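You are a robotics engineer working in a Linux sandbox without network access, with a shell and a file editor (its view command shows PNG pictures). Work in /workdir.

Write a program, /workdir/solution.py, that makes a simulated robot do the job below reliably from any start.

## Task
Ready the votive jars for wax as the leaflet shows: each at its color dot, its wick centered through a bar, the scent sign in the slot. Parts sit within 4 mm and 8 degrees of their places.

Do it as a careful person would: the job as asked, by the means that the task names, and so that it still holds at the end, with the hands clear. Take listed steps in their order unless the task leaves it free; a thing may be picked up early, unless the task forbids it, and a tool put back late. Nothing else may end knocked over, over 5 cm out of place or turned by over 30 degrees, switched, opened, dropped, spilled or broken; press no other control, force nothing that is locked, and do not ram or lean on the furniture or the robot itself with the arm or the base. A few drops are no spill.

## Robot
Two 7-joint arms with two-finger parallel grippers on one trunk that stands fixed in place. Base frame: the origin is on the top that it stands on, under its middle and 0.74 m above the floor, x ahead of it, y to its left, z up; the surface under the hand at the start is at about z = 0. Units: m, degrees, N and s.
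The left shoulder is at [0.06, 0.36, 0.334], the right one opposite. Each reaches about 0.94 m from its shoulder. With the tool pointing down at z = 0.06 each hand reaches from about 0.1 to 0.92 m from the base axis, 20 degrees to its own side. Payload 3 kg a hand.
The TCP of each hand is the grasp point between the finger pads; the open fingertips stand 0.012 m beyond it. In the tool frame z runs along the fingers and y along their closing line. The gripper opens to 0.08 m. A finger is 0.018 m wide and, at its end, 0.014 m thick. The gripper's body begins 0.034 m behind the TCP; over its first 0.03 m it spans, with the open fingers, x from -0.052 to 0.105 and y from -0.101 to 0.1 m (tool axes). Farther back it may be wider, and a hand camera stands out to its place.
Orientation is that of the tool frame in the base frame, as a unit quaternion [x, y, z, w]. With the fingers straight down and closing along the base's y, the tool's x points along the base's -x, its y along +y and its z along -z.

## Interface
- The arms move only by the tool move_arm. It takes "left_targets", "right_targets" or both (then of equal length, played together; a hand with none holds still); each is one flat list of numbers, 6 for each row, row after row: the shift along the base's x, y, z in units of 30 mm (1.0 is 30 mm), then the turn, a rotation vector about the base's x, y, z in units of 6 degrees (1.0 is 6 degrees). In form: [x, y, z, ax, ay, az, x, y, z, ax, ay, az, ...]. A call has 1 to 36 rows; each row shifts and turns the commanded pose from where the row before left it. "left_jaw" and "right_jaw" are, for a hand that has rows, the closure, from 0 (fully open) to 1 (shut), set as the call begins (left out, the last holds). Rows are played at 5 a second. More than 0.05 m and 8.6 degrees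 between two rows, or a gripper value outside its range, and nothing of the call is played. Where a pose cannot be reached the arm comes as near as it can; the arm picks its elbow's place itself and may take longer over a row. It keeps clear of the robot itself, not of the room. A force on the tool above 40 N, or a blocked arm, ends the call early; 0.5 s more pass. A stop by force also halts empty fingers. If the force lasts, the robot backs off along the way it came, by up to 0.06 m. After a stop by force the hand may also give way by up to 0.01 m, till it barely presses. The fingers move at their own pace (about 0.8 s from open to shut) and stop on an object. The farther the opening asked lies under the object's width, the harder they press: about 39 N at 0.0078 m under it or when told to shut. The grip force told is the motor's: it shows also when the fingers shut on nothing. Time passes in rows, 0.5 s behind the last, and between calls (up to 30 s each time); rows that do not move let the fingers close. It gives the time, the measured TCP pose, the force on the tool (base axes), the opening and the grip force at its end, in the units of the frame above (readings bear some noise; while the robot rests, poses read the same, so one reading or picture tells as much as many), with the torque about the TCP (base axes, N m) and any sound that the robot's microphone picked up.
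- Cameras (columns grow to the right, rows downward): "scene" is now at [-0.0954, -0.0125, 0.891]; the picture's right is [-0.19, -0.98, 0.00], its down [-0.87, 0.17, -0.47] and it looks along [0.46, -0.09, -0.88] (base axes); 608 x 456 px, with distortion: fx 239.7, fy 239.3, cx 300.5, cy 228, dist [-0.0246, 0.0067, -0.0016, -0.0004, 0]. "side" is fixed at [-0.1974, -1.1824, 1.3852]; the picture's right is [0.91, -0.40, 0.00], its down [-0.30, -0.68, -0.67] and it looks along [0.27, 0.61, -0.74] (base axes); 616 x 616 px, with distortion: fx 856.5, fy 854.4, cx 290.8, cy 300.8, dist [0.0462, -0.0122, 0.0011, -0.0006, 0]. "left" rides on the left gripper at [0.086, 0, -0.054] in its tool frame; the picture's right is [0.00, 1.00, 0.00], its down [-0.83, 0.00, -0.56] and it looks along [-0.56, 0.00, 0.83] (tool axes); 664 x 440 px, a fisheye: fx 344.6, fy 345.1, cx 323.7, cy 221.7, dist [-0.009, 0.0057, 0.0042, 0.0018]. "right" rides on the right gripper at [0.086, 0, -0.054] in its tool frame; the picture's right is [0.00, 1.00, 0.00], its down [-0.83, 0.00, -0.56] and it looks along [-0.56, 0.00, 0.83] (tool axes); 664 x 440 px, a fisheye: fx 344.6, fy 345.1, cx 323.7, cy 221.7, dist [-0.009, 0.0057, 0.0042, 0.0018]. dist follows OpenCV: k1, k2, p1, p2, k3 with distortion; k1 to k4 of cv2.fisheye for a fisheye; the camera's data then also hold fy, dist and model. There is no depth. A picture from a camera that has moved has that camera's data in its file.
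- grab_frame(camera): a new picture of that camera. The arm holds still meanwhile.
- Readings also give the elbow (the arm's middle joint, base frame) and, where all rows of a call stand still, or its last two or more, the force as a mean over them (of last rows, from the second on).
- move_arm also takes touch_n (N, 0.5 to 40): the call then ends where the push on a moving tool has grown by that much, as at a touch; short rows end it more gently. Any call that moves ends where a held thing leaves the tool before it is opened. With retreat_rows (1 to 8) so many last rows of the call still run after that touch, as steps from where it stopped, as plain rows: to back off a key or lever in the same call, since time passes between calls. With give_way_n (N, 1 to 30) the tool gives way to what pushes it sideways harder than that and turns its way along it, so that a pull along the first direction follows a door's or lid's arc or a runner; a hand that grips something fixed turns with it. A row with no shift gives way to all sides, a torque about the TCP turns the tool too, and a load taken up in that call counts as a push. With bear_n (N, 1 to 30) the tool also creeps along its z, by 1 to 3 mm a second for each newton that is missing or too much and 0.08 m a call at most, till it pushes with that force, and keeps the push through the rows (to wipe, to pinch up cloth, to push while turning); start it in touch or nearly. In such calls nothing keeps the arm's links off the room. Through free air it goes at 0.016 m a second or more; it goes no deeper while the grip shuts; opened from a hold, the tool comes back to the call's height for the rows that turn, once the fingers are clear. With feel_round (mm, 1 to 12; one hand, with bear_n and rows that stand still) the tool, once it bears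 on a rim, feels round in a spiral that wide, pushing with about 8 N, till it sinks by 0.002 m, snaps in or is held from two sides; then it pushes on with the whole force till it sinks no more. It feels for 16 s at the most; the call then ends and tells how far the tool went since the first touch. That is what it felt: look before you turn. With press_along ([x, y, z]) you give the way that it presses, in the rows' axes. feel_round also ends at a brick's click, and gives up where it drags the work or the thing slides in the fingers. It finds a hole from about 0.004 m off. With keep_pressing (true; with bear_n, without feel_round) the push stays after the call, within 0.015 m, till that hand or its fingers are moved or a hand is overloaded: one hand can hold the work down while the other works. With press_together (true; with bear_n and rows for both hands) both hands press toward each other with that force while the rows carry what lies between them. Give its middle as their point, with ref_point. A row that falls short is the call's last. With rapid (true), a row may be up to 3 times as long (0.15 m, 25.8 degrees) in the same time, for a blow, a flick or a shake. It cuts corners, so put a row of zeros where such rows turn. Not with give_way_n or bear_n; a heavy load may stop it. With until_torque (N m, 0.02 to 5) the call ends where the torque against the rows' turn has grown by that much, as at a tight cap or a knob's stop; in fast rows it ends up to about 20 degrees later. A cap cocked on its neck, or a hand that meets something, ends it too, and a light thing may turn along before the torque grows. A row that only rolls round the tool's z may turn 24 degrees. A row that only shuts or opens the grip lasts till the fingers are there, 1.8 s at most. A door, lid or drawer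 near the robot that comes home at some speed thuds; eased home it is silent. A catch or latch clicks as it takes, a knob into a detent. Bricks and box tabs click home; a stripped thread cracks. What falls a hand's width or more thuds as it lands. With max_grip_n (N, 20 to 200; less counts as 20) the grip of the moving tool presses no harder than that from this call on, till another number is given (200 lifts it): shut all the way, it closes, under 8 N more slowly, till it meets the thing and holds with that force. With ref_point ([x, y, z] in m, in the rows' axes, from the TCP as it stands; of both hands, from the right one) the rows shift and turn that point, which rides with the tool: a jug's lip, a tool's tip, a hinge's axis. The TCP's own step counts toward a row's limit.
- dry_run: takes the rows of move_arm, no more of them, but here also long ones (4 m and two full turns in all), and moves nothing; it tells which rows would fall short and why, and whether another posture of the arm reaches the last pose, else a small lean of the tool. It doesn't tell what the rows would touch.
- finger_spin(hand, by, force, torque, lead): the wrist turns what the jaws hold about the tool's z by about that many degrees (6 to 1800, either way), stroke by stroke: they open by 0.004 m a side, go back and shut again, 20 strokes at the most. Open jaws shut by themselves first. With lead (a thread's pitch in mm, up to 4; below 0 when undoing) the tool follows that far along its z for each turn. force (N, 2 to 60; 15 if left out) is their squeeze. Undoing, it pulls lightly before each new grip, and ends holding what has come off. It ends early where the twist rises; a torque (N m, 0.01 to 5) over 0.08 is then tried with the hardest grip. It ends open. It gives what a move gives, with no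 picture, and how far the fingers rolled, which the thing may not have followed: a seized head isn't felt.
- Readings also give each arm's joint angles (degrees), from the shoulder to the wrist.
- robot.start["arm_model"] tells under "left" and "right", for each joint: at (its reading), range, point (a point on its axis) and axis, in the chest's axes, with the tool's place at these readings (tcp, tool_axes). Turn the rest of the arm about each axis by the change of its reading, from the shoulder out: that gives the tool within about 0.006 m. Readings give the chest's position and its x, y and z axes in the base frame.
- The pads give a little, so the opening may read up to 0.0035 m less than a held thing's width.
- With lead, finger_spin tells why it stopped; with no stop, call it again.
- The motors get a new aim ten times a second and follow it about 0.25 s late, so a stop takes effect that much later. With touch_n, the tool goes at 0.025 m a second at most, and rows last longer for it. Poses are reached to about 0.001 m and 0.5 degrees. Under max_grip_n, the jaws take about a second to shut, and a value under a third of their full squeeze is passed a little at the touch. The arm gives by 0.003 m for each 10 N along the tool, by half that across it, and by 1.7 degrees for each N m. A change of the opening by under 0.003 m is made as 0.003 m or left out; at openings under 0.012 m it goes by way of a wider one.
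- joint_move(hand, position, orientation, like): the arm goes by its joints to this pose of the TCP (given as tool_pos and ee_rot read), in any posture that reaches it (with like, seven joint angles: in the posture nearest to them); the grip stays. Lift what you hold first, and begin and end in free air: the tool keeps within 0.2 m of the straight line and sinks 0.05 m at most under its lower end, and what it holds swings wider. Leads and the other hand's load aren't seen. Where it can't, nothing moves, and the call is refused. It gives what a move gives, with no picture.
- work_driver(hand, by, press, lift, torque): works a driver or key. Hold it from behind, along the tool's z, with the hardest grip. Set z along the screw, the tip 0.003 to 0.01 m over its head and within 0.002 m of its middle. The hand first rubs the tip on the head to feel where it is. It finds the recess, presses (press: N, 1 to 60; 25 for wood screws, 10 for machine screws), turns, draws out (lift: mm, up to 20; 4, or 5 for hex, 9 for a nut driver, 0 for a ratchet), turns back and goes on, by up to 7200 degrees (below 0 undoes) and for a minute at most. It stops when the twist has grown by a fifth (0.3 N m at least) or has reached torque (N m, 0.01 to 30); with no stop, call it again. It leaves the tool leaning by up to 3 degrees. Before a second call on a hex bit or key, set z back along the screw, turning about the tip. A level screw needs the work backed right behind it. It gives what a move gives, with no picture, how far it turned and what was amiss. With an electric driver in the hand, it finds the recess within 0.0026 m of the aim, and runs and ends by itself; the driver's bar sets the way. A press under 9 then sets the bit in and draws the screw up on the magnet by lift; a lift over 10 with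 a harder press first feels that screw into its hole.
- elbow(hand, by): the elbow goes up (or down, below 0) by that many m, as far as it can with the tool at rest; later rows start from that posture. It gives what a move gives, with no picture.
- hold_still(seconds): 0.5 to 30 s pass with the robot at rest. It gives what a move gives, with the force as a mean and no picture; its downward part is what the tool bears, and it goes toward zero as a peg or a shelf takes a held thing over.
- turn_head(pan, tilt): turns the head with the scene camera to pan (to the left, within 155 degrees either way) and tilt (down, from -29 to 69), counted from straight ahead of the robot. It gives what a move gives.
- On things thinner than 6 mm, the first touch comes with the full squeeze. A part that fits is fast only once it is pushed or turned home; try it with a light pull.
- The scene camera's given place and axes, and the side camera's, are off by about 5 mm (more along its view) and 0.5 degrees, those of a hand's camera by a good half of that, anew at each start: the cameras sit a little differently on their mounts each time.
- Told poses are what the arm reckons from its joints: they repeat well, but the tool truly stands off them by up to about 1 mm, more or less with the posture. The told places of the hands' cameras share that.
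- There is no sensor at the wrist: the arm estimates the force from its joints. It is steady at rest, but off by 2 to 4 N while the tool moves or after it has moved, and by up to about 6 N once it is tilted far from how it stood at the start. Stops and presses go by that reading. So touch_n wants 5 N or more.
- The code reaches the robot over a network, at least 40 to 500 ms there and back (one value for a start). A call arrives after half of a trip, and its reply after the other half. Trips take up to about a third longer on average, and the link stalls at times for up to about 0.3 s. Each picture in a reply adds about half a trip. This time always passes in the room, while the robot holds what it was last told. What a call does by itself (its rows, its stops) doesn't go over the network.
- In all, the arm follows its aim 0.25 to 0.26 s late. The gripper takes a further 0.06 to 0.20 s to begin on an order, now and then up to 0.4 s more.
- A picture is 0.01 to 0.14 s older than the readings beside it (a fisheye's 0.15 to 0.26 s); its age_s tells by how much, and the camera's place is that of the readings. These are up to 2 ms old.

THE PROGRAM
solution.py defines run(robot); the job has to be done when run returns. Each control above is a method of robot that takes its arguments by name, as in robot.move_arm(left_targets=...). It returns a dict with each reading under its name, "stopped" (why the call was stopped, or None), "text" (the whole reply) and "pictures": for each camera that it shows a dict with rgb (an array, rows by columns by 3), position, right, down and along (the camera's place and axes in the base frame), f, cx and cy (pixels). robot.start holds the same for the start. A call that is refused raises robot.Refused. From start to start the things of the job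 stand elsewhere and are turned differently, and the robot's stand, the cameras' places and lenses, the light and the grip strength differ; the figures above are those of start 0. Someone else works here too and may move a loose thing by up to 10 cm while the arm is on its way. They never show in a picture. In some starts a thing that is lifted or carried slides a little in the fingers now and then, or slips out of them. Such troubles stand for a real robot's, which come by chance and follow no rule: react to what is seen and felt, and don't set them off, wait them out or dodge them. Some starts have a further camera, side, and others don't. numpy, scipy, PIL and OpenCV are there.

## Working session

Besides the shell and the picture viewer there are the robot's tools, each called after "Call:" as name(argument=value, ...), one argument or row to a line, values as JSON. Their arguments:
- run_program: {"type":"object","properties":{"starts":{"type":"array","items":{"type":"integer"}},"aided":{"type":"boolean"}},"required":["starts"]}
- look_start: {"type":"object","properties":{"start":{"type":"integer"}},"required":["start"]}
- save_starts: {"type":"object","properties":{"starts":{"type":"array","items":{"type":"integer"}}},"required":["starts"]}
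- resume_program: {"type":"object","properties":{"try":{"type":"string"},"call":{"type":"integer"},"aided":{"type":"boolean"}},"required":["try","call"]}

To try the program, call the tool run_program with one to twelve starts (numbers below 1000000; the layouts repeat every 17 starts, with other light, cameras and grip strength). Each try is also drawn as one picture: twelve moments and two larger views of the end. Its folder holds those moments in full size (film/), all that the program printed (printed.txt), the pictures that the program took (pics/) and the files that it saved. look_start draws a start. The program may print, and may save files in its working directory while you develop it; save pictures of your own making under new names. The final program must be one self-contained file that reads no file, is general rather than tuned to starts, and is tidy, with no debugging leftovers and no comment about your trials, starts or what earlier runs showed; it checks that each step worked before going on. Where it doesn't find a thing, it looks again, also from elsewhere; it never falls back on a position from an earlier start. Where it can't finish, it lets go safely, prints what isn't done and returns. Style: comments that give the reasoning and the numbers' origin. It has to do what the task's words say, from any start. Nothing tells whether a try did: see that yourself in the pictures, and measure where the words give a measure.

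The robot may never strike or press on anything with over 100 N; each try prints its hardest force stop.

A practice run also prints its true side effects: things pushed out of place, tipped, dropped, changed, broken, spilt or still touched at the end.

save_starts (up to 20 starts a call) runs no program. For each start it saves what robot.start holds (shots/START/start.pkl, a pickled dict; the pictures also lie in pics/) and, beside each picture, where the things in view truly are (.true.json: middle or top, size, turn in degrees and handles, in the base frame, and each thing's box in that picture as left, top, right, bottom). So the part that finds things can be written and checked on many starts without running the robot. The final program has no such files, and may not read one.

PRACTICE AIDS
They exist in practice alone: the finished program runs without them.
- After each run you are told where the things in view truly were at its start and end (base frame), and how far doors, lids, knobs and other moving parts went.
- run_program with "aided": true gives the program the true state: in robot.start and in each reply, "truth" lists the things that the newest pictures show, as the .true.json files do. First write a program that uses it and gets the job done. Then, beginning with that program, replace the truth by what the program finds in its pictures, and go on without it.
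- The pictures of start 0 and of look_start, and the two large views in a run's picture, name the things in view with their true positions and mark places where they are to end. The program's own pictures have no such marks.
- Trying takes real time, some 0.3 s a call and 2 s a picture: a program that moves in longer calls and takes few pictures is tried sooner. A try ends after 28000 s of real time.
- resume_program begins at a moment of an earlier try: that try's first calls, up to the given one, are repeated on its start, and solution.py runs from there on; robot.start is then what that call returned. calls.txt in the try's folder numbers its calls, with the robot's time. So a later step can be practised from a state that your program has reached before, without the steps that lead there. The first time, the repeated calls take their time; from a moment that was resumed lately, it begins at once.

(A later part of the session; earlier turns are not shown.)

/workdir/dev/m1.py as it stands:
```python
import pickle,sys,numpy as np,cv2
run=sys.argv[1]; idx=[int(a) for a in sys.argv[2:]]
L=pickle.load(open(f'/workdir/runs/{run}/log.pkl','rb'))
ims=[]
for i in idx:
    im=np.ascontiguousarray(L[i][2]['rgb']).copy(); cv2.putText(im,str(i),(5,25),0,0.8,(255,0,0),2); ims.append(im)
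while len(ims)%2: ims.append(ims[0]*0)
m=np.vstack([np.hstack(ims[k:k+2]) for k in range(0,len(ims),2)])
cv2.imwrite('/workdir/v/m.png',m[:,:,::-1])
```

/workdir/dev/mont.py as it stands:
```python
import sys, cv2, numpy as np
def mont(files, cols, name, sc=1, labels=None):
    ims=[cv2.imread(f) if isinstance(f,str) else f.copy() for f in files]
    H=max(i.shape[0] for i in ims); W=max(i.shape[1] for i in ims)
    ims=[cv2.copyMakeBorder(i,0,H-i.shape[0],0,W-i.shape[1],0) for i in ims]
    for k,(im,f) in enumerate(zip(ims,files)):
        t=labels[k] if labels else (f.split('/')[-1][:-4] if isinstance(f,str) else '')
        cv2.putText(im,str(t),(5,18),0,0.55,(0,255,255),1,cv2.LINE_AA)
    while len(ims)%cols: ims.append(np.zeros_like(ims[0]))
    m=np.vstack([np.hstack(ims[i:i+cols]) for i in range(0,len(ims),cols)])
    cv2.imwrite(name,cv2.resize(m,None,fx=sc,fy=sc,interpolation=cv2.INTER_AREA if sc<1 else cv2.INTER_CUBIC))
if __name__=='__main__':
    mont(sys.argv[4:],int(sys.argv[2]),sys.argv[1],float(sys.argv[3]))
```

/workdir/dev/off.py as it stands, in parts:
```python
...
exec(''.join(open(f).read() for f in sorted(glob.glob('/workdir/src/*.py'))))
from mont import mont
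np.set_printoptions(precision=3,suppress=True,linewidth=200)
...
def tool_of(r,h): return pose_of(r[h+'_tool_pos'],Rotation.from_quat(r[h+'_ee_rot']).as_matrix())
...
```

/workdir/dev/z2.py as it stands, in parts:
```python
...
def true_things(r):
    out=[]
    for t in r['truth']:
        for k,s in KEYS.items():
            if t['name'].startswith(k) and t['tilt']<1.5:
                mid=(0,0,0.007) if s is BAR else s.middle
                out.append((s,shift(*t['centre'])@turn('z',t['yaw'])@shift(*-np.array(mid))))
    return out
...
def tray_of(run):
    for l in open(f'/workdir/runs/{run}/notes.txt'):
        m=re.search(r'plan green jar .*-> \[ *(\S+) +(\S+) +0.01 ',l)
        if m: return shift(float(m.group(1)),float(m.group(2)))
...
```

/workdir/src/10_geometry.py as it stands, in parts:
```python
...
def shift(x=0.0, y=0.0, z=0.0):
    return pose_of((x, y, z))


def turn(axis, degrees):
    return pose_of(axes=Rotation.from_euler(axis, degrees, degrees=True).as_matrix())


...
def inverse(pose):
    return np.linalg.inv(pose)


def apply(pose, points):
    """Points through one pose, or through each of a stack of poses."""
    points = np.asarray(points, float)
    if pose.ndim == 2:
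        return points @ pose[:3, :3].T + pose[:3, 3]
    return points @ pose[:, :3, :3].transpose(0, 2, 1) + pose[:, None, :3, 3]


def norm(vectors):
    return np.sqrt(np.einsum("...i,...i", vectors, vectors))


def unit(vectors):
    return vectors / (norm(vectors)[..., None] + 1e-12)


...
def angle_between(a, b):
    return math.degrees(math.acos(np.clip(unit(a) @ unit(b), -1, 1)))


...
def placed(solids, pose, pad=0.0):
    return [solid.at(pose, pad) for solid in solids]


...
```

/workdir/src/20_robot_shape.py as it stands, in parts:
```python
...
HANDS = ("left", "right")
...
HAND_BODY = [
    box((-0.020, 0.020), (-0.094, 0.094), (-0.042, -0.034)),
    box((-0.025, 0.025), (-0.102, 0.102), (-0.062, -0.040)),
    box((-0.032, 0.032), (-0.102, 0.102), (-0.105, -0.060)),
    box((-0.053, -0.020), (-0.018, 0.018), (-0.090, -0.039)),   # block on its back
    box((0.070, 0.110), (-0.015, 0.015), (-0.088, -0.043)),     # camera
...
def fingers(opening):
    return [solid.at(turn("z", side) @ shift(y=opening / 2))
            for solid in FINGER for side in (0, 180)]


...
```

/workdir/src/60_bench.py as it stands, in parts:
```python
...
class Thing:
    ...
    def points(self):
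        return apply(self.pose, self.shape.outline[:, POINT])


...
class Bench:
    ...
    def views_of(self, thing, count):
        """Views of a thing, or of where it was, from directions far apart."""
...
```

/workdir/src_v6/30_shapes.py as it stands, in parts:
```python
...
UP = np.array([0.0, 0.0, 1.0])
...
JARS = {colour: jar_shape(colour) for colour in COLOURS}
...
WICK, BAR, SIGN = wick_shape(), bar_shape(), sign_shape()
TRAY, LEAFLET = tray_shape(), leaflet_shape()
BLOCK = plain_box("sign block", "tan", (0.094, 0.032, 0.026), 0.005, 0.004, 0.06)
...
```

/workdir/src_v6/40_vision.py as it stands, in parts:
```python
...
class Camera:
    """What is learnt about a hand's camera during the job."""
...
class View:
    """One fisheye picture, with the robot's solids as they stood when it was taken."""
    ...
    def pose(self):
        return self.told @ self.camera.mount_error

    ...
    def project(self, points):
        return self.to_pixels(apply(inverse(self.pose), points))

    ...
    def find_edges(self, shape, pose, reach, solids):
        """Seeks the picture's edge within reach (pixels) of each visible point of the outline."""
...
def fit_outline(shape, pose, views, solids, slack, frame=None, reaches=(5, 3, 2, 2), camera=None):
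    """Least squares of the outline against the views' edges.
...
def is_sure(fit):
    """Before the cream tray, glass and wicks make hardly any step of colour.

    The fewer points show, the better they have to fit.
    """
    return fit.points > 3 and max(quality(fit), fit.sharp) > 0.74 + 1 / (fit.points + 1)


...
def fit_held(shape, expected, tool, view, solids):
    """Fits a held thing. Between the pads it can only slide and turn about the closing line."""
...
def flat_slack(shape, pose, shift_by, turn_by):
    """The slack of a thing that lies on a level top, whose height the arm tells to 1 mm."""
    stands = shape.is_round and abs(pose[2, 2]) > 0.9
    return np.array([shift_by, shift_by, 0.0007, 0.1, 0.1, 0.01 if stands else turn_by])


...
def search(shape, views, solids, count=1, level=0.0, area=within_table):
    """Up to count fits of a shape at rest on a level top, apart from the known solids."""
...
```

```bash
cd /workdir/dev; cat > z3.py <<'E'
# calibration with the tray's height pinned or loose; errors of fits started from the true poses
from z2 import *
np.set_printoptions(precision=1)
for run in sys.argv[1:]:
    L=pickle.load(open(f'/workdir/runs/{run}/log.pkl','rb'))
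    first=[[i for i,l in enumerate(L) if l[1]==h][0] for h in HANDS]; del L
    V,cams=views_of(run,first); n=int(re.search(r' p(\d+) ',open(f'/workdir/runs/{run}/notes.txt').readline()).group(1))+1
    for zs in (3e-4,1e-5):
        out=[]
        for h in HANDS:
            own=[v for v in V[:n] if v.hand==h]; cams[h].mount_error=np.eye(4)
            fit=fit_outline(TRAY,tray_of(run),own,[],np.array([.01,.01,zs,.05,.05,3]),reaches=(10,7,4,3,2,2),camera=cams[h])
            out+=[h[0],f'{fit.sharp:.2f}']
            E=[];S=[]
            for v in [v for v in V[n:] if v.hand==h][:24]:
                T=true_things(v.r)
                for s,p in T:
                    if norm(p[:3,3]-v.pose[:3,3])>0.22 or s is BLOCK: continue
                    f=fit_outline(s,p,[v],[x for s2,p2 in T if p2 is not p for x in placed(s2.solids,p2)],flat_slack(s,p,.0015,1.5),reaches=(6,4,3,2))
                    if is_sure(f): E.append((f.pose-p)[:3,3]*1000); S.append(f.sharp)
            if E: out+=['close',np.mean(E,0),'rms',np.sqrt(np.mean(np.square(E),0)),f'{np.mean(S):.2f}']
        wide=[v for h in HANDS for v in [v for v in V[:n] if v.hand==h][:4]]
        T={(s.name,*np.round(p[:2,3],2)):(s,p) for v in wide for s,p in true_things(v.r)}.values(); E=[]
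        for s,p in T:
            f=fit_outline(s,p,wide,[x for s2,p2 in T if p2 is not p for x in placed(s2.solids,p2)],flat_slack(s,p,.004,8)); E.append((f.pose-p)[:3,3]*1000)
        print(run[4:],zs,'wide',np.mean(E,0),*out,flush=True)
    del V
E
time python3 z3.py 028_start57 028_start50 028_start48 024_start45 023_start22 023_start23 024_start34 023_start27
```

```text
start57 0.0003 wide [-0.1 -0.4  0.9] l 1.00 close [ 0.  -0.7  0.2] rms [0.6 0.8 0.3] 0.93 r 1.00 close [0.2 0.1 0.6] rms [0.4 0.4 0.7] 0.94
start57 1e-05 wide [-0.1 -0.4  0.8] l 1.00 close [ 0.1 -0.7  0.2] rms [0.6 0.9 0.4] 0.93 r 1.00 close [0.1 0.1 0.2] rms [0.4 0.4 0.3] 0.94
start50 0.0003 wide [-1.2 -0.4  0.2] l 1.00 close [-0.7  0.5 -0. ] rms [0.9 0.7 0.3] 0.93 r 1.00 close [-1.   0.3  0.5] rms [1.1 0.4 0.7] 0.92
start50 1e-05 wide [-1.2 -0.4  0.2] l 1.00 close [-0.7  0.5  0.1] rms [0.8 0.7 0.4] 0.93 r 1.00 close [-1.1  0.3  0.3] rms [1.2 0.4 0.5] 0.92
start48 0.0003 wide [-1.1 -0.8 -0.3] l 1.00 close [-0.5 -0.2 -0. ] rms [0.8 0.6 0.4] 0.93 r 1.00 close [-0.6 -0.4  0.5] rms [0.8 0.6 0.6] 0.93
start48 1e-05 wide [-1.1 -0.8 -0.2] l 1.00 close [-0.4 -0.2  0.1] rms [0.8 0.6 0.5] 0.93 r 1.00 close [-0.6 -0.4  0.3] rms [0.8 0.6 0.4] 0.92
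start45 0.0003 wide [-1.2 -1.2  0.2] l 1.00 close [-1.1 -0.2 -0. ] rms [1.3 0.5 0.4] 0.89 r 1.00 close [-0.9 -0.6  0.6] rms [1.  0.8 0.8] 0.95
start45 1e-05 wide [-1.2 -1.2  0.1] l 1.00 close [-1.1 -0.2  0.2] rms [1.2 0.5 0.4] 0.90 r 0.99 close [-1.1 -0.6  0.2] rms [1.1 0.8 0.4] 0.95
start22 0.0003 wide [-0.3 -0.4  0.5] l 1.00 close [-1.  -0.4  0. ] rms [1.1 0.6 0.2] 0.92 r 1.00 close [-0.3 -0.1  0.6] rms [0.7 0.6 0.8] 0.94
start22 1e-05 wide [-0.3 -0.4  0.4] l 1.00 close [-0.9 -0.5  0.1] rms [1.  0.7 0.3] 0.92 r 1.00 close [-0.1 -0.2  0.3] rms [0.6 0.5 0.4] 0.94
start23 0.0003 wide [-0.2  0.3  0.6] l 1.00 close [0.4 1.1 0.1] rms [0.6 1.2 0.3] 0.92 r 1.00 close [-0.6  0.3  0.8] rms [0.6 0.5 0.9] 0.99
start23 1e-05 wide [-0.2  0.3  0.5] l 1.00 close [0.4 1.  0.2] rms [0.7 1.1 0.4] 0.91 r 1.00 close [-0.4  0.4  0.4] rms [0.5 0.5 0.6] 0.99
start34 0.0003 wide [ 0.2 -1.5  0.6] l 1.00 close [-0.  -1.5  0. ] rms [0.5 1.6 0.3] 0.94 r 1.00 close [ 0.8 -0.7  0.7] rms [0.9 0.9 0.9] 0.96
start34 1e-05 wide [ 0.2 -1.5  0.6] l 1.00 close [ 0.  -1.4  0.1] rms [0.6 1.6 0.3] 0.92 r 1.00 close [ 0.8 -0.8  0.4] rms [0.9 0.9 0.5] 0.96
start27 0.0003 wide [-0.8  0.4  0.2] l 1.00 close [-0.6  1.1 -0.2] rms [0.8 1.1 0.3] 0.92 r 1.00 close [-0.9 -0.2  0.2] rms [1.  0.5 0.3] 0.95
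start27 1e-05 wide [-0.8  0.4  0.2] l 1.00 close [-0.6  1.  -0. ] rms [0.7 1.1 0.3] 0.92 r 1.00 close [-0.8 -0.3  0. ] rms [1.  0.6 0.3] 0.95
real	1m8.796s
user	1m49.753s
sys	0m2.010s
```

```bash
cd /workdir; awk '/^\[34[5-9]|^\[35|^\[36/' runs/028_start56/notes.txt | cut -c1-220; python3 dev/m1.py 028_start56 68 69 70 71
```

```text
[345 p67 571s cpu93] refit wick err[ 1.3 -0. -0.3] t0/0 s0.89c1.00n47 
[345 p67 571s cpu94] refit bar err[ 0.5 -0.1 0.5] y0.3 t0/0 s0.96c0.70n53 
[345 p67 571s cpu94] refit wick err[ 1. -0.4 -0.8] t0/0 s0.88c0.90n56 
[349 p68 577s cpu94] refit wick err[ 1.8 -0. -0.6] t0/0 s0.86c0.93n56 
[350 p68 580s cpu94] held [-0.6 0. 0.3 -0. -0. 0. ] 0.0032
[353 p69 582s cpu94] held? s0.62c0.74n40 1.44 s0.95c0.80n42 2.12
[353 p69 582s cpu94] load wick err[-0.2 0.6 9.9] t3/0 s0.95c0.80n42 [-1.2 -0.2 0.2 0.1 3.2 0. ] 0.0023
[357 p70 588s cpu94] load wick err[-0.5 -0. 10.3] t0/3 s0.88c0.51n42 [ 0. -0. 0.1 0. 0.1 0. ] 0.0023
[357 p70 588s cpu94] tray s1.00c0.97n132 [ 0.2 -0.4 0.1]
[358 p70 590s cpu94] down [-0.9 -1. 79. ] None [-1.5, 1.6, 0.7]
[359 p70 591s cpu94] down [ 0.1 0.3 77.3] None [-1.5, 2.5, 1.7]
[360 p70 597s cpu94] down [-0.1 0.1 31.7] stopped in row 25 (l [-1.6, -0.4, 3.6]
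[365 p71 603s cpu94] refit wick err[ 14.6 -12.5 0.1] t0/26 s0.28c-0.00n36 GONE
[365 p71 603s cpu94] refit amber jar err[ 0.9 -0.8 -0.1] t0/0 s0.89c0.19n100 
```

View /workdir/v/m.png

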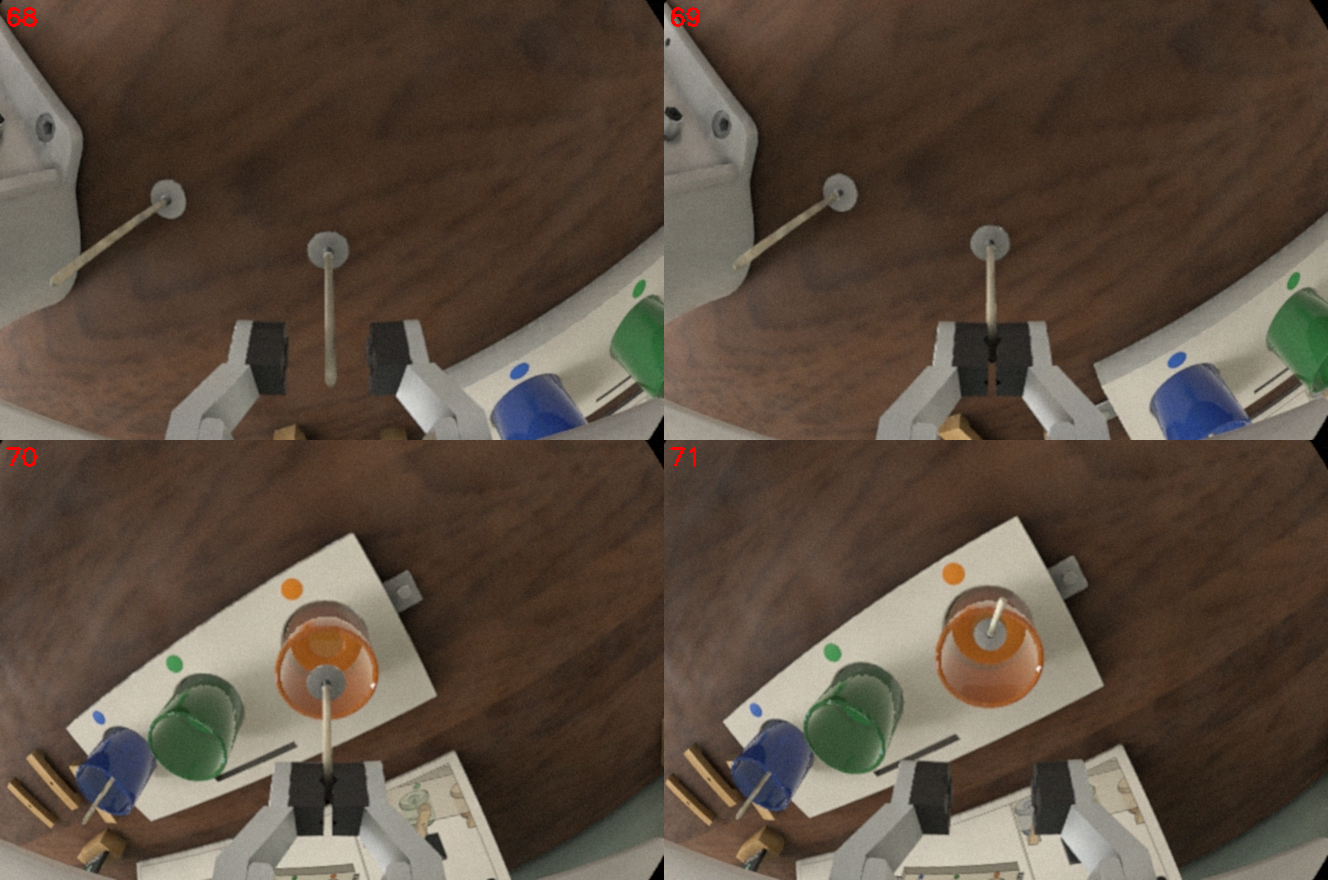

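```bash
cd /workdir/dev; cat h1.py; ls ../runs | tr '\n' ' '; du -sh ../runs; df -h /workdir | tail -1; grep -h "TRUE slide" ../runs/0[12]*/notes.txt | sed 's/.*TRUE slide//' | cut -c1-60
```

```text
# true centre of whatever is near the TCP, in the tool frame, picture by picture
from off import *
for run in sys.argv[1:]:
    L=pickle.load(open(f'/workdir/runs/{run}/log.pkl','rb')); print(run); last=None
    for i,(tag,h,p,r) in enumerate(L):
        mount=inverse(tool_of(START,h))@camera_pose(START['pictures'][h])
        T=tool_of(r,h)
        if r[h+'_grasp_force']<8 and r[h+'_opening']>0.001: 
            if r[h+'_opening']>0.011: pre=[(t['name'],apply(inverse(T),np.array(t['centre']))) for t in r['truth']]
            last=None; continue
        c=[(norm(np.array(t['centre'])-T[:3,3]),t) for t in r['truth'] if 'block' not in t['name']]
        if not c or r[h+'_opening']<0.001: continue
        d,t=min(c,key=lambda x:x[0])
        if d>0.07: continue
        q=apply(inverse(T),np.array(t['centre']))*1000
        if last is None: last=min((x[1] for x in pre if x[0]==t['name']),key=norm,default=q/1000)*1000
        dq=q-last; last=q
        if norm(dq[[0,2]])>1.3 or t['tilt']>1: print(f"  p{i} {t['name']:16s} moved in hand {np.round(dq,1)} = base {np.round(T[:3,:3]@dq,1)} tilt {t['tilt']} F{r[h+'_grasp_force']}")
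002_start10 003_start5 004_start4 005_start3 006_start13 007_start0 008_start1 008_start10 008_start11 008_start12 008_start13 008_start14 008_start5 008_start7 008_start9 009_start0 009_start14 010_start2 011_start2 012_start2 012_start3 012_start4 013_start0 013_start10 013_start2 013_start3 013_start4 014_start0 014_start2 014_start4 015_start19 015_start20 016_start0 016_start1 016_start5 016_start6 016_start7 016_start8 017_start11 017_start12 017_start13 017_start14 017_start15 017_start16 017_start6 017_start9 018_start13 019_start13 020_start13 021_start13 021_start15 021_start6 022_start15 023_start21 023_start22 023_start23 023_start24 023_start25 023_start26 023_start27 023_start32 024_start34 024_start35 024_start36 024_start37 024_start45 024_start46 025_start35 025_start37 026_start35 026_start37 027_start35 027_start37 028_start48 028_start50 028_start52 028_start55 028_start56 028_start57 6.0G	../runs
/dev/vda        252G  7.5G   74G  10% /
 tabbed [-37.6 13.2 -42.1] tilt 96 at [ 0.207 -0.404 0.006]
 tabbed [0.5 0.2 2. ] tilt 1 at [0.349 0.081 0.127]
 wick bar [-0.2 -0.9 -3.1] tilt 4 at [0.349 0.279 0.118]
 blue [-0.7 -2.1 -1.8] tilt 0 at [ 0.348 -0.221 0.06 ]
 wick bar [ 1.1 -0.5 -2.9] tilt 4 at [0.35 0.079 0.117]
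 blue [-1.3 -2.7 -1.8] tilt 0 at [ 0.349 -0.222 0.061]
 green [-1.7 1.4 0.4] tilt 1 at [ 0.348 -0.218 0.063]
 tabbed [ 0.9 0.1 -2.3] tilt 1 at [ 0.349 -0.321 0.127]
 blue [-1.9 -0.3 -0.6] tilt 0 at [ 0.348 -0.117 0.062]
 wick bar [1.1 0.3 1.5] tilt 2 at [0.35 0.08 0.121]
 wick bar [ 1. 0.8 -2.1] tilt 3 at [0.351 0.178 0.119]
 wick bar [-2. 1.9 -0.1] tilt 90 at [ 0.419 -0.316 0.052]
 wick bar [1.9 0.6 0.2] tilt 0 at [0.348 0.181 0.119]
 wick bar [ 1.4 2.2 -0.2] tilt 0 at [ 0.35 -0.022 0.121]
 scent sign [-0.3 3. -4. ] tilt 6 at [0.407 0.08 0.058]
 tabbed [-1.1 0.3 -4.1] tilt 1 at [ 0.299 -0.07 0.125]
 wick bar [ 0.4 -0.2 -2. ] tilt 0 at [ 0.3 -0.171 0.118]
 wick bar [-1.1 -0.8 -2. ] tilt 4 at [0.298 0.029 0.119]
 wick bar [ 1.5 -0.6 -3.3] tilt 4 at [0.348 0.28 0.118]
 scent sign [-0.5 1.2 1.7] tilt 1 at [0.409 0.281 0.063]
 scent sign [0.1 1.4 1.4] tilt 2 at [0.409 0.28 0.065]
 scent sign [ 1.2 -1. -1.4] tilt 3 at [0.409 0.277 0.059]
 scent sign [-0.6 1.1 2.1] tilt 1 at [0.409 0.283 0.062]
 wick bar [ 0.5 -1.7 -0.5] tilt 0 at [0.347 0.131 0.121]
 green [ 1.4 0.1 -1.4] tilt 90 at [0.16 0.159 0.038]
 tabbed [-0.4 1.7 -3.4] tilt 1 at [0.349 0.08 0.115]
 wick bar [-0.1 -0.1 -3.3] tilt 5 at [ 0.347 -0.02 0.117]
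 wick bar [ 0. -2.3 0.6] tilt 0 at [ 0.351 -0.072 0.121]
 blue [-1.7 0.8 1.1] tilt 1 at [ 0.347 -0.019 0.063]
 scent sign [-1.5 -1. 0.1] tilt 0 at [ 0.407 -0.02 0.062]
 scent sign [-1.4 -1.4 2.4] tilt 5 at [ 0.405 -0.019 0.06 ]
 scent sign [ 0.8 -0.9 1.8] tilt 4 at [ 0.405 -0.02 0.06 ]
 scent sign [-0.3 0.8 2.2] tilt 5 at [ 0.4 -0.216 0.063]
 scent sign [ 0.2 -3.4 4.5] tilt 4 at [ 0.4 -0.025 0.065]
 scent sign [ 0.4 2.3 -0.3] tilt 1 at [ 0.399 -0.019 0.065]
 scent sign [-0.9 2.6 0.7] tilt 6 at [ 0.416 -0.018 0.062]
 scent sign [0.3 3.1 1.4] tilt 6 at [ 0.399 -0.018 0.063]
 wick bar [-0.3 -0.4 -4.6] tilt 0 at [ 0.299 -0.118 0.115]
 wick bar [-0.6 -0.7 1.8] tilt 0 at [ 0.3 -0.019 0.12 ]
 wick bar [ 1.3 -0.3 -2.3] tilt 4 at [0.35 0.079 0.118]
 scent sign [-0.1 0.4 -2.5] tilt 2 at [ 0.418 -0.023 0.061]
 wick bar [ 0.3 -1.8 -0.5] tilt 0 at [0.346 0.079 0.118]
```

```bash
cd /workdir; sed -n 356,366p runs/028_start56/calls.txt; cat > solution.py <<'E'
import numpy as np
def run(robot):
    def see(tag):
        r=robot.hold_still(seconds=0.5)
        g=robot.grab_frame(camera='left')
        w=min([t for t in g['truth'] if 'tabbed' in t['name']],key=lambda t:abs(t['centre'][1]-0.08))
        print(tag,w['centre'],w['tilt'],r['left_tool_pos'],r['left_wrist_force'],r['left_opening'])
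    see('touched')
    robot.move_arm(left_targets=[0,0,-0.05,0,0,0]*2); see('pushed')
    robot.move_arm(left_targets=[0]*18,left_jaw=1-0.0252/0.08); see('opened')
E
```

```text
356 588.3 s hold_still
357 588.5 s grab_frame
358 589.9 s move_arm
359 591.0 s move_arm
360 596.9 s move_arm
361 597.9 s move_arm
362 599.9 s move_arm
363 601.6 s move_arm
364 602.8 s hold_still
365 603.0 s grab_frame
366 603.7 s dry_run
```

Call:
resume_program(
  try="028_start56",
  call=360,
  aided=true,
)

```text
start 56: the program ran to its end; ended at 604 s after 8 calls; force stops 0; side effects: none; picture: runs/029_start56/film.png
truly, at the start (base frame, m): amber votive jar middle [0.295, 0.233, 0.031], turned 83.0 degrees; tabbed wick middle [0.186, -0.185, 0.045], turned -123.0 degrees; wick bar middle [0.373, -0.229, 0.007], turned -19.0 degrees; green votive jar middle [0.428, 0.224, 0.031], turned 39.0 degrees; tabbed wick middle [0.248, -0.253, 0.045], turned -62.0 degrees; wick bar middle [0.336, -0.282, 0.007], turned -1.0 degrees; blue votive jar middle [0.105, 0.237, 0.031], turned -134.0 degrees; tabbed wick middle [0.123, -0.241, 0.045], turned -63.0 degrees; wick bar middle [0.345, -0.382, 0.007], turned -170.0 degrees; scent sign middle [0.45, -0.324, 0.038], turned -81.0 degrees; scent oil tin middle [0.699, -0.52, 0.055], turned 0.0 degrees; leaflet middle [0.591, -0.086, 0.133], turned -91.0 degrees; sign block middle [0.45, -0.324, 0.013], turned -81.0 degrees
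truly, at the end (base frame, m): amber votive jar middle [0.35, 0.081, 0.041], turned 83.0 degrees; tabbed wick middle [0.336, 0.092, 0.063], turned -139.0 degrees; wick bar middle [0.373, -0.229, 0.007], turned -19.0 degrees; green votive jar middle [0.35, -0.02, 0.041], turned 1.0 degrees; tabbed wick middle [0.35, -0.119, 0.063], turned -64.0 degrees; wick bar middle [0.336, -0.282, 0.007], turned -1.0 degrees; blue votive jar middle [0.35, -0.12, 0.041], turned -14.0 degrees; tabbed wick middle [0.123, -0.241, 0.045], turned -63.0 degrees; wick bar middle [0.345, -0.382, 0.007], turned -170.0 degrees; scent sign middle [0.45, -0.324, 0.038], turned -81.0 degrees; leaflet middle [0.591, -0.086, 0.133], turned -91.0 degrees; sign block middle [0.45, -0.324, 0.013], turned -81.0 degrees
touched [0.351, 0.08, 0.066] 3 [0.3491, 0.0805, 0.1118] [-1.4, -0.3, 3.3] 0.0023
pushed [0.351, 0.08, 0.066] 2 [0.3502, 0.0803, 0.1118] [-2.4, 1.1, 13.4] 0.0023
opened [0.336, 0.092, 0.063] 26 [0.3502, 0.0804, 0.1118] [-1.9, 0.9, 1.0] 0.0255
```

```bash
cd /workdir/dev; python3 - <<'E'
from off import *
ims=[]
for run,idx in (('028_start56',(56,57,65,70,71,72,73)),):
    L=pickle.load(open(f'/workdir/runs/{run}/log.pkl','rb'))
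    for i in idx:
        tag,h,p,r=L[i]; c=Camera(); c.white=np.ones(3,np.float32)*200; v=View(p,c,[])
        J=[t for t in r['truth'] if 'jar' in t['name']]
        if not J: continue
        t=max(J,key=lambda t:unit(v.pose[:3,3]-np.array(t['centre']))[2]); q=v.project(np.array([t['centre']])-(0,0,.02))[0]
        im=cv2.getRectSubPix(np.ascontiguousarray(p['rgb']),(130,130),tuple(map(float,q)))
        im=cv2.resize(im,None,fx=3.4,fy=3.4,interpolation=cv2.INTER_CUBIC); im=np.clip((im/255.)**0.7*300,0,255).astype(np.uint8)
        cv2.putText(im,str(i),(5,25),0,.8,(255,0,0),2); ims.append(im)
ims=ims[:6]
cv2.imwrite('/workdir/v/m.png',np.vstack([np.hstack(ims[:3]),np.hstack(ims[3:6])])[:,:,::-1])
E
```

```text
(no output)
```

View /workdir/v/m.png

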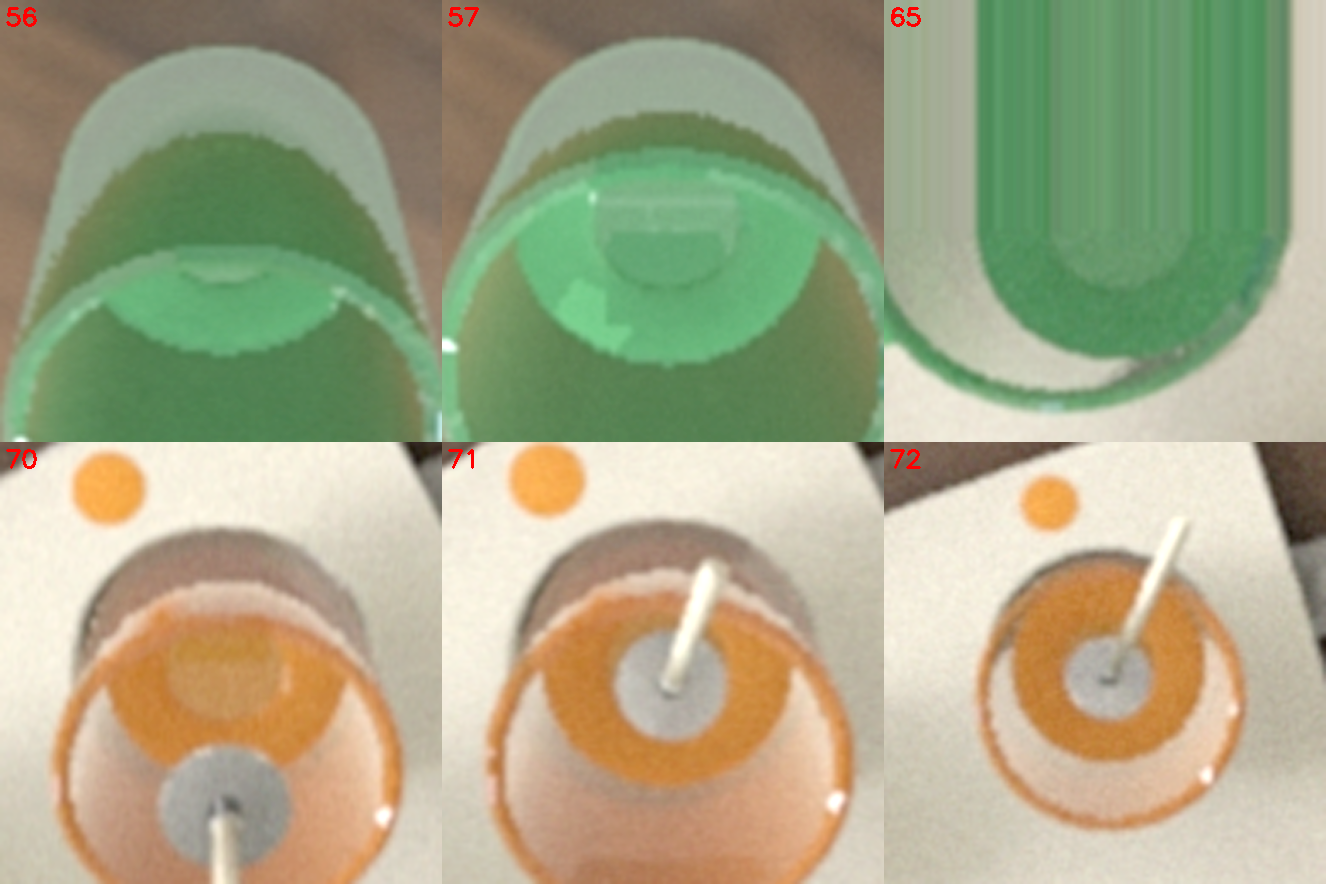

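```bash
cd /workdir/dev; cat > h2.py <<'E'
# collects pictures of held things with their true poses
from z2 import *
cases=[]
for run in sys.argv[1:]:
    L=pickle.load(open(f'/workdir/runs/{run}/log.pkl','rb'))
    first=[[i for i,l in enumerate(L) if l[1]==h][0] for h in HANDS]; del L
    N=open(f'/workdir/runs/{run}/notes.txt').read().splitlines()
    V,cams=views_of(run,first); n=int(re.search(r' p(\d+) ',N[0]).group(1))+1
    for h in HANDS: fit_outline(TRAY,tray_of(run),[v for v in V[:n] if v.hand==h],[],np.array([.01,.01,1e-5,.05,.05,3]),reaches=(10,7,4,3,2,2),camera=cams[h])
    for l in N:
        m=re.search(r' p(\d+) .*\] load (wick|bar) ',l)
        if not m: continue
        v=V[int(m.group(1))]; tool=tool_of(v.r,v.hand); key={'wick':'tabbed','bar':'wick bar'}[m.group(2)]
        T=[t for t in v.r['truth'] if t['name'].startswith(key)]
        if not T: continue
        t=min(T,key=lambda t:norm(tool[:3,3]-t['centre']))
        others=[(s.name,p) for s,p in true_things(v.r) if norm(apply(p,s.middle)-t['centre'])>0.006]
        cases.append(dict(run=run,i=int(m.group(1)),kind=m.group(2),t=t,tool=tool,pic=v.picture,mount=v.camera.mount_error,white=v.camera.white,opening=v.r[v.hand+'_opening'],others=others))
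    del V
pickle.dump(cases,open('h2.pkl','wb')); print(len(cases))
E
time python3 h2.py 023_start2{1,2,3,4,5,6,7} 023_start32 024_start{34,35,36,37,45,46} 028_start{48,50,52,55,56,57}
cat > h3.py <<'E'
from off import *
SH={s.name:s for s in (*JARS.values(),WICK,BAR,SIGN,BLOCK)}
def note(*a): pass
C=[c for c in pickle.load(open('h2.pkl','rb')) if c['kind']=='wick']
def view(c):
    cam=Camera(); cam.mount_error,cam.white=c['mount'],c['white']
    return View(c['pic'],cam,placed(HAND_BODY[:3]+fingers(c['opening']),c['tool'],0.001))
def test(fit_held,step=2):
    res=collections.defaultdict(list)
    for c in C[::step]:
        tool=c['tool']
        if c['t']['tilt']>0: continue
        v=view(c); solids=[x for n,p in c['others'] for x in placed(SH[n].solids,p)]
        true=shift(*c['t']['centre'])@shift(*-WICK.middle)
        true=fit_outline(WICK,true,[v],solids,np.array([.001,.001,.0002,.05,.05,.05]),reaches=(4,3,2)).pose
        spin=lambda a: tool@turn('y',a)@inverse(tool)
        for name,move in (('none',np.eye(4)),('z2',shift(z=.002)),('z4',shift(z=.004)),('z7',shift(z=.007)),('z10',shift(z=.01)),('r+3',spin(3)),('r-3',spin(-3)),('z4r2',shift(z=.004)@spin(2)),('z4r-2',shift(z=.004)@spin(-2))):
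            f=fit_held(WICK,move@true,tool,v,solids); d=(f.pose-true)[:3,3]*1000
            res[name].append((norm(d[:2]),abs(d[2]),angle_between(f.pose[:3,2],UP)))
    for k,e in res.items():
        e=np.array(e); print(k.ljust(6),len(e),'foot xy med/90/max',np.round(np.percentile(e[:,0],[50,90,100]),1),'>1.5:',(e[:,0]>1.5).sum(),'z',np.round(np.percentile(e[:,1],[50,90,100]),1),'tilt',np.round(np.percentile(e[:,2],[50,90,100]),1))
if __name__=='__main__': print(len(C)); test(fit_held)
E
time python3 h3.py
```

```text
276
136
real	2m15.564s
user	4m7.795s
sys	0m3.890s
Traceback (most recent call last):
  File "/workdir/dev/h3.py", line 22, in <module>
    if __name__=='__main__': print(len(C)); test(fit_held)
                                            ~~~~^^^^^^^^^^
  File "/workdir/dev/h3.py", line 18, in test
    f=fit_held(WICK,move@true,tool,v,solids); d=(f.pose-true)[:3,3]*1000
  File "<string>", line 956, in fit_held
NameError: name 'note' is not defined. Did you mean: 'None'?

real	0m3.470s
user	0m3.427s
sys	0m0.157s
```

```bash
cd /workdir/dev; sed -i 's/^from mont import mont/from mont import mont\ndef note(*a): pass/' off.py; time python3 h3.py
```

```text
136
none   61 foot xy med/90/max [0.2 0.3 0.9] >1.5: 0 z [0.2 0.5 2. ] tilt [0.3 0.5 1.8]
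z2     61 foot xy med/90/max [0.7 1.3 4. ] >1.5: 6 z [1.3 2.  3.4] tilt [0.6 1.4 2.1]
z4     61 foot xy med/90/max [1.3 2.1 4.6] >1.5: 17 z [2.9 3.8 4.1] tilt [0.9 2.  2.9]
z7     61 foot xy med/90/max [2.6 4.6 7.2] >1.5: 50 z [6.4 6.7 8. ] tilt [1.3 3.  5.1]
z10    61 foot xy med/90/max [3.9 6.9 8.1] >1.5: 54 z [ 8.3 10.1 10.5] tilt [2.5 5.  6.6]
r+3    61 foot xy med/90/max [0.2 1.8 4.2] >1.5: 9 z [0.4 1.1 4.4] tilt [0.9 2.2 3.1]
r-3    61 foot xy med/90/max [0.6 2.9 5. ] >1.5: 11 z [0.5 3.1 4.4] tilt [1.2 2.5 3.1]
z4r2   61 foot xy med/90/max [1.8 4.1 7.1] >1.5: 35 z [3.4 4.3 6. ] tilt [1.5 2.6 4.6]
z4r-2  61 foot xy med/90/max [1.1 2.6 7.1] >1.5: 15 z [1.5 4.  4.8] tilt [1.2 2.2 4.2]
real	0m58.448s
user	0m57.794s
sys	0m0.168s
```

```bash
cd /workdir/dev; cat > h4.py <<'E'
# how well does the tab's size tell its distance?
from h3 import *
R=[]
for c in C:
    if c['t']['tilt']>0: continue
    tool=c['tool']; v=view(c); solids=[x for n,p in c['others'] for x in placed(SH[n].solids,p)]
    true=shift(*c['t']['centre'])@shift(*-WICK.middle)
    true=fit_outline(WICK,true,[v],solids,np.array([.001,.001,.0002,.05,.05,.05]),reaches=(4,3,2)).pose
    e=v.find_edges(WICK,true,2,solids); tab=e.points[:,2]<0.002
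    A=np.c_[np.ones(tab.sum()),e.points[tab,:2]/0.01]; x=np.linalg.lstsq(A,e.offsets[tab],rcond=None)[0]
    d=norm(true[:3,3]-v.pose[:3,3]); r=345*0.01/d
    R.append((true[2,3]>0.05,x[0],x[0]/r*d*1000,e.offsets[~tab].mean(),tab.sum(),np.std(e.offsets[tab]-A@x),d))
R=np.array(R)
for k in (0,1):
    r=R[R[:,0]==k]; print('over jar' if k else 'over table',len(r),'mean',r.mean(0)[1:],'std',r.std(0)[1:]); print(np.sort(r[:,2]).round(1))
E
python3 h4.py
```

```text
over table 60 mean [ 0.257  2.339    nan 18.2      nan  0.159] std [0.305 2.219   nan 4.19    nan 0.019]
[-2.  -1.6 -1.6 -1.6 -1.6 -1.1 -1.  -0.8 -0.7 -0.6 -0.5 -0.4 -0.1 -0.1  0.   0.   0.   1.   1.1  1.2  1.2  1.6  2.   2.3  2.7  2.9  2.9  2.9  3.   3.   3.4  3.4  3.5  3.5  3.7  3.7  3.7  3.8  3.8
  3.9  4.   4.   4.   4.1  4.1  4.2  4.2  4.3  4.3  4.4  4.4  4.5  4.5  4.5  4.7  4.8  4.9  5.   5.2  5.4]
over jar 43 mean [ 0.378  3.125    nan 17.977    nan  0.165] std [0.207 1.745   nan 4.396   nan 0.014]
[-0.8 -0.4  0.   0.   0.3  0.4  0.4  0.6  1.2  1.8  2.4  2.6  2.6  2.7  2.9  3.   3.1  3.3  3.4  3.4  3.5  3.6  3.7  3.7  4.   4.   4.   4.1  4.1  4.2  4.2  4.3  4.3  4.4  4.4  4.5  4.6  4.9  4.9
  4.9  4.9  5.4  6.5]
numpy/_core/_methods.py:222: RuntimeWarning: Degrees of freedom <= 0 for slice
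  ret = _var(a, axis=axis, dtype=dtype, out=out, ddof=ddof,
numpy/_core/_methods.py:180: RuntimeWarning: invalid value encountered in divide
  arrmean = um.true_divide(arrmean, div, out=arrmean,
numpy/_core/_methods.py:214: RuntimeWarning: invalid value encountered in scalar divide
  ret = ret.dtype.type(ret / rcount)
/workdir/dev/h4.py:12: RuntimeWarning: Mean of empty slice.
  R.append((true[2,3]>0.05,x[0],x[0]/r*d*1000,e.offsets[~tab].mean(),tab.sum(),np.std(e.offsets[tab]-A@x),d))
numpy/_core/_methods.py:144: RuntimeWarning: invalid value encountered in scalar divide
  ret = ret.dtype.type(ret / rcount)
```

```bash
cd /workdir/dev; python3 - <<'E'
import re,glob,numpy as np,collections
np.set_printoptions(linewidth=200,suppress=True)
S=collections.defaultdict(list)
for f in sorted(glob.glob('/workdir/runs/02[1348]*/notes.txt')):
    L=open(f).read().splitlines(); base=20 if '/028' in f else 7; last=None
    for a,b in zip(L,L[1:]):
        m=re.search(r'\] load (\w+)( jar)? err\[([^\]]*)\]',a)
        if m: last=('jar' if m.group(2) else m.group(1),float(m.group(3).split()[2]))
        m=re.search(r'\] down \[([^\]]*)\] (\w+).*\[([^\]]*)\]',a)
        if m and ' down ' not in b and 'mouth' not in b and last and last[0]!='sign':
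            S[last[0]].append((float(m.group(1).split()[2])-base,last[1],float(m.group(3).split(',')[2]),m.group(2)!='None'))
for k,v in S.items():
    v=np.array(v); print(k,len(v),'short',np.sort(v[:,0]).round(1)); print('  minus known err',np.percentile(v[:,0]-v[:,1],[0,10,50,90,100]).round(1),'stopped',v[:,3].mean().round(2))
    if k=='wick': print(v[v[:,0]>2])
E
```

```text
jar 74 short [-2.4 -1.  -0.9 -0.9 -0.8 -0.5 -0.4 -0.4 -0.4 -0.4 -0.3 -0.2 -0.2 -0.2 -0.2 -0.1 -0.1 -0.1  0.   0.   0.   0.   0.   0.   0.1  0.1  0.1  0.2  0.2  0.2  0.2  0.2  0.2  0.3  0.3  0.3  0.3  0.3  0.4
  0.4  0.4  0.4  0.4  0.4  0.4  0.5  0.5  0.5  0.5  0.5  0.5  0.6  0.6  0.6  0.6  0.6  0.6  0.6  0.6  0.7  0.7  0.7  0.7  0.8  0.8  0.8  0.8  0.8  0.8  0.9  0.9  1.   1.4  1.5]
  minus known err [-2.2 -1.7 -0.3  0.6  1.3] stopped 0.86
wick 77 short [-4.8 -1.6 -1.6 -1.5 -1.5 -1.4 -1.4 -1.4 -1.3 -1.3 -1.2 -1.2 -1.1 -1.1 -1.1 -1.  -1.  -1.  -0.9 -0.9 -0.9 -0.9 -0.9 -0.8 -0.8 -0.8 -0.8 -0.7 -0.7 -0.7 -0.7 -0.7 -0.7 -0.7 -0.6 -0.6 -0.6 -0.6 -0.6
 -0.6 -0.5 -0.5 -0.4 -0.4 -0.4 -0.4 -0.3 -0.2 -0.2 -0.1 -0.1 -0.1  0.   0.   0.   0.   0.1  0.2  0.2  0.2  0.3  0.4  0.5  0.6  0.7  0.7  0.8  0.8  0.9  0.9  1.1  1.2  1.3  1.6  1.7  2.6 11.7]
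  minus known err [-2.4 -1.1 -0.1  0.7  1.5] stopped 0.92
[[11.7 10.3  3.6  1. ]
 [ 2.6  1.1  2.9  1. ]]
bar 79 short [-0.3 -0.1  0.1  0.1  0.1  0.1  0.2  0.2  0.2  0.3  0.3  0.3  0.3  0.3  0.3  0.3  0.3  0.3  0.4  0.4  0.4  0.4  0.5  0.5  0.5  0.5  0.5  0.5  0.5  0.5  0.6  0.6  0.6  0.6  0.6  0.6  0.6  0.6  0.6
  0.6  0.6  0.6  0.6  0.6  0.6  0.6  0.6  0.6  0.7  0.7  0.7  0.7  0.7  0.7  0.7  0.7  0.7  0.8  0.8  0.8  0.8  0.8  0.8  0.8  0.9  0.9  0.9  0.9  0.9  1.   1.1  1.1  1.2  1.2  1.2  1.2  1.4  1.6
  3.1]
  minus known err [-2.5 -2.  -0.6  0.5  1. ] stopped 0.57
```

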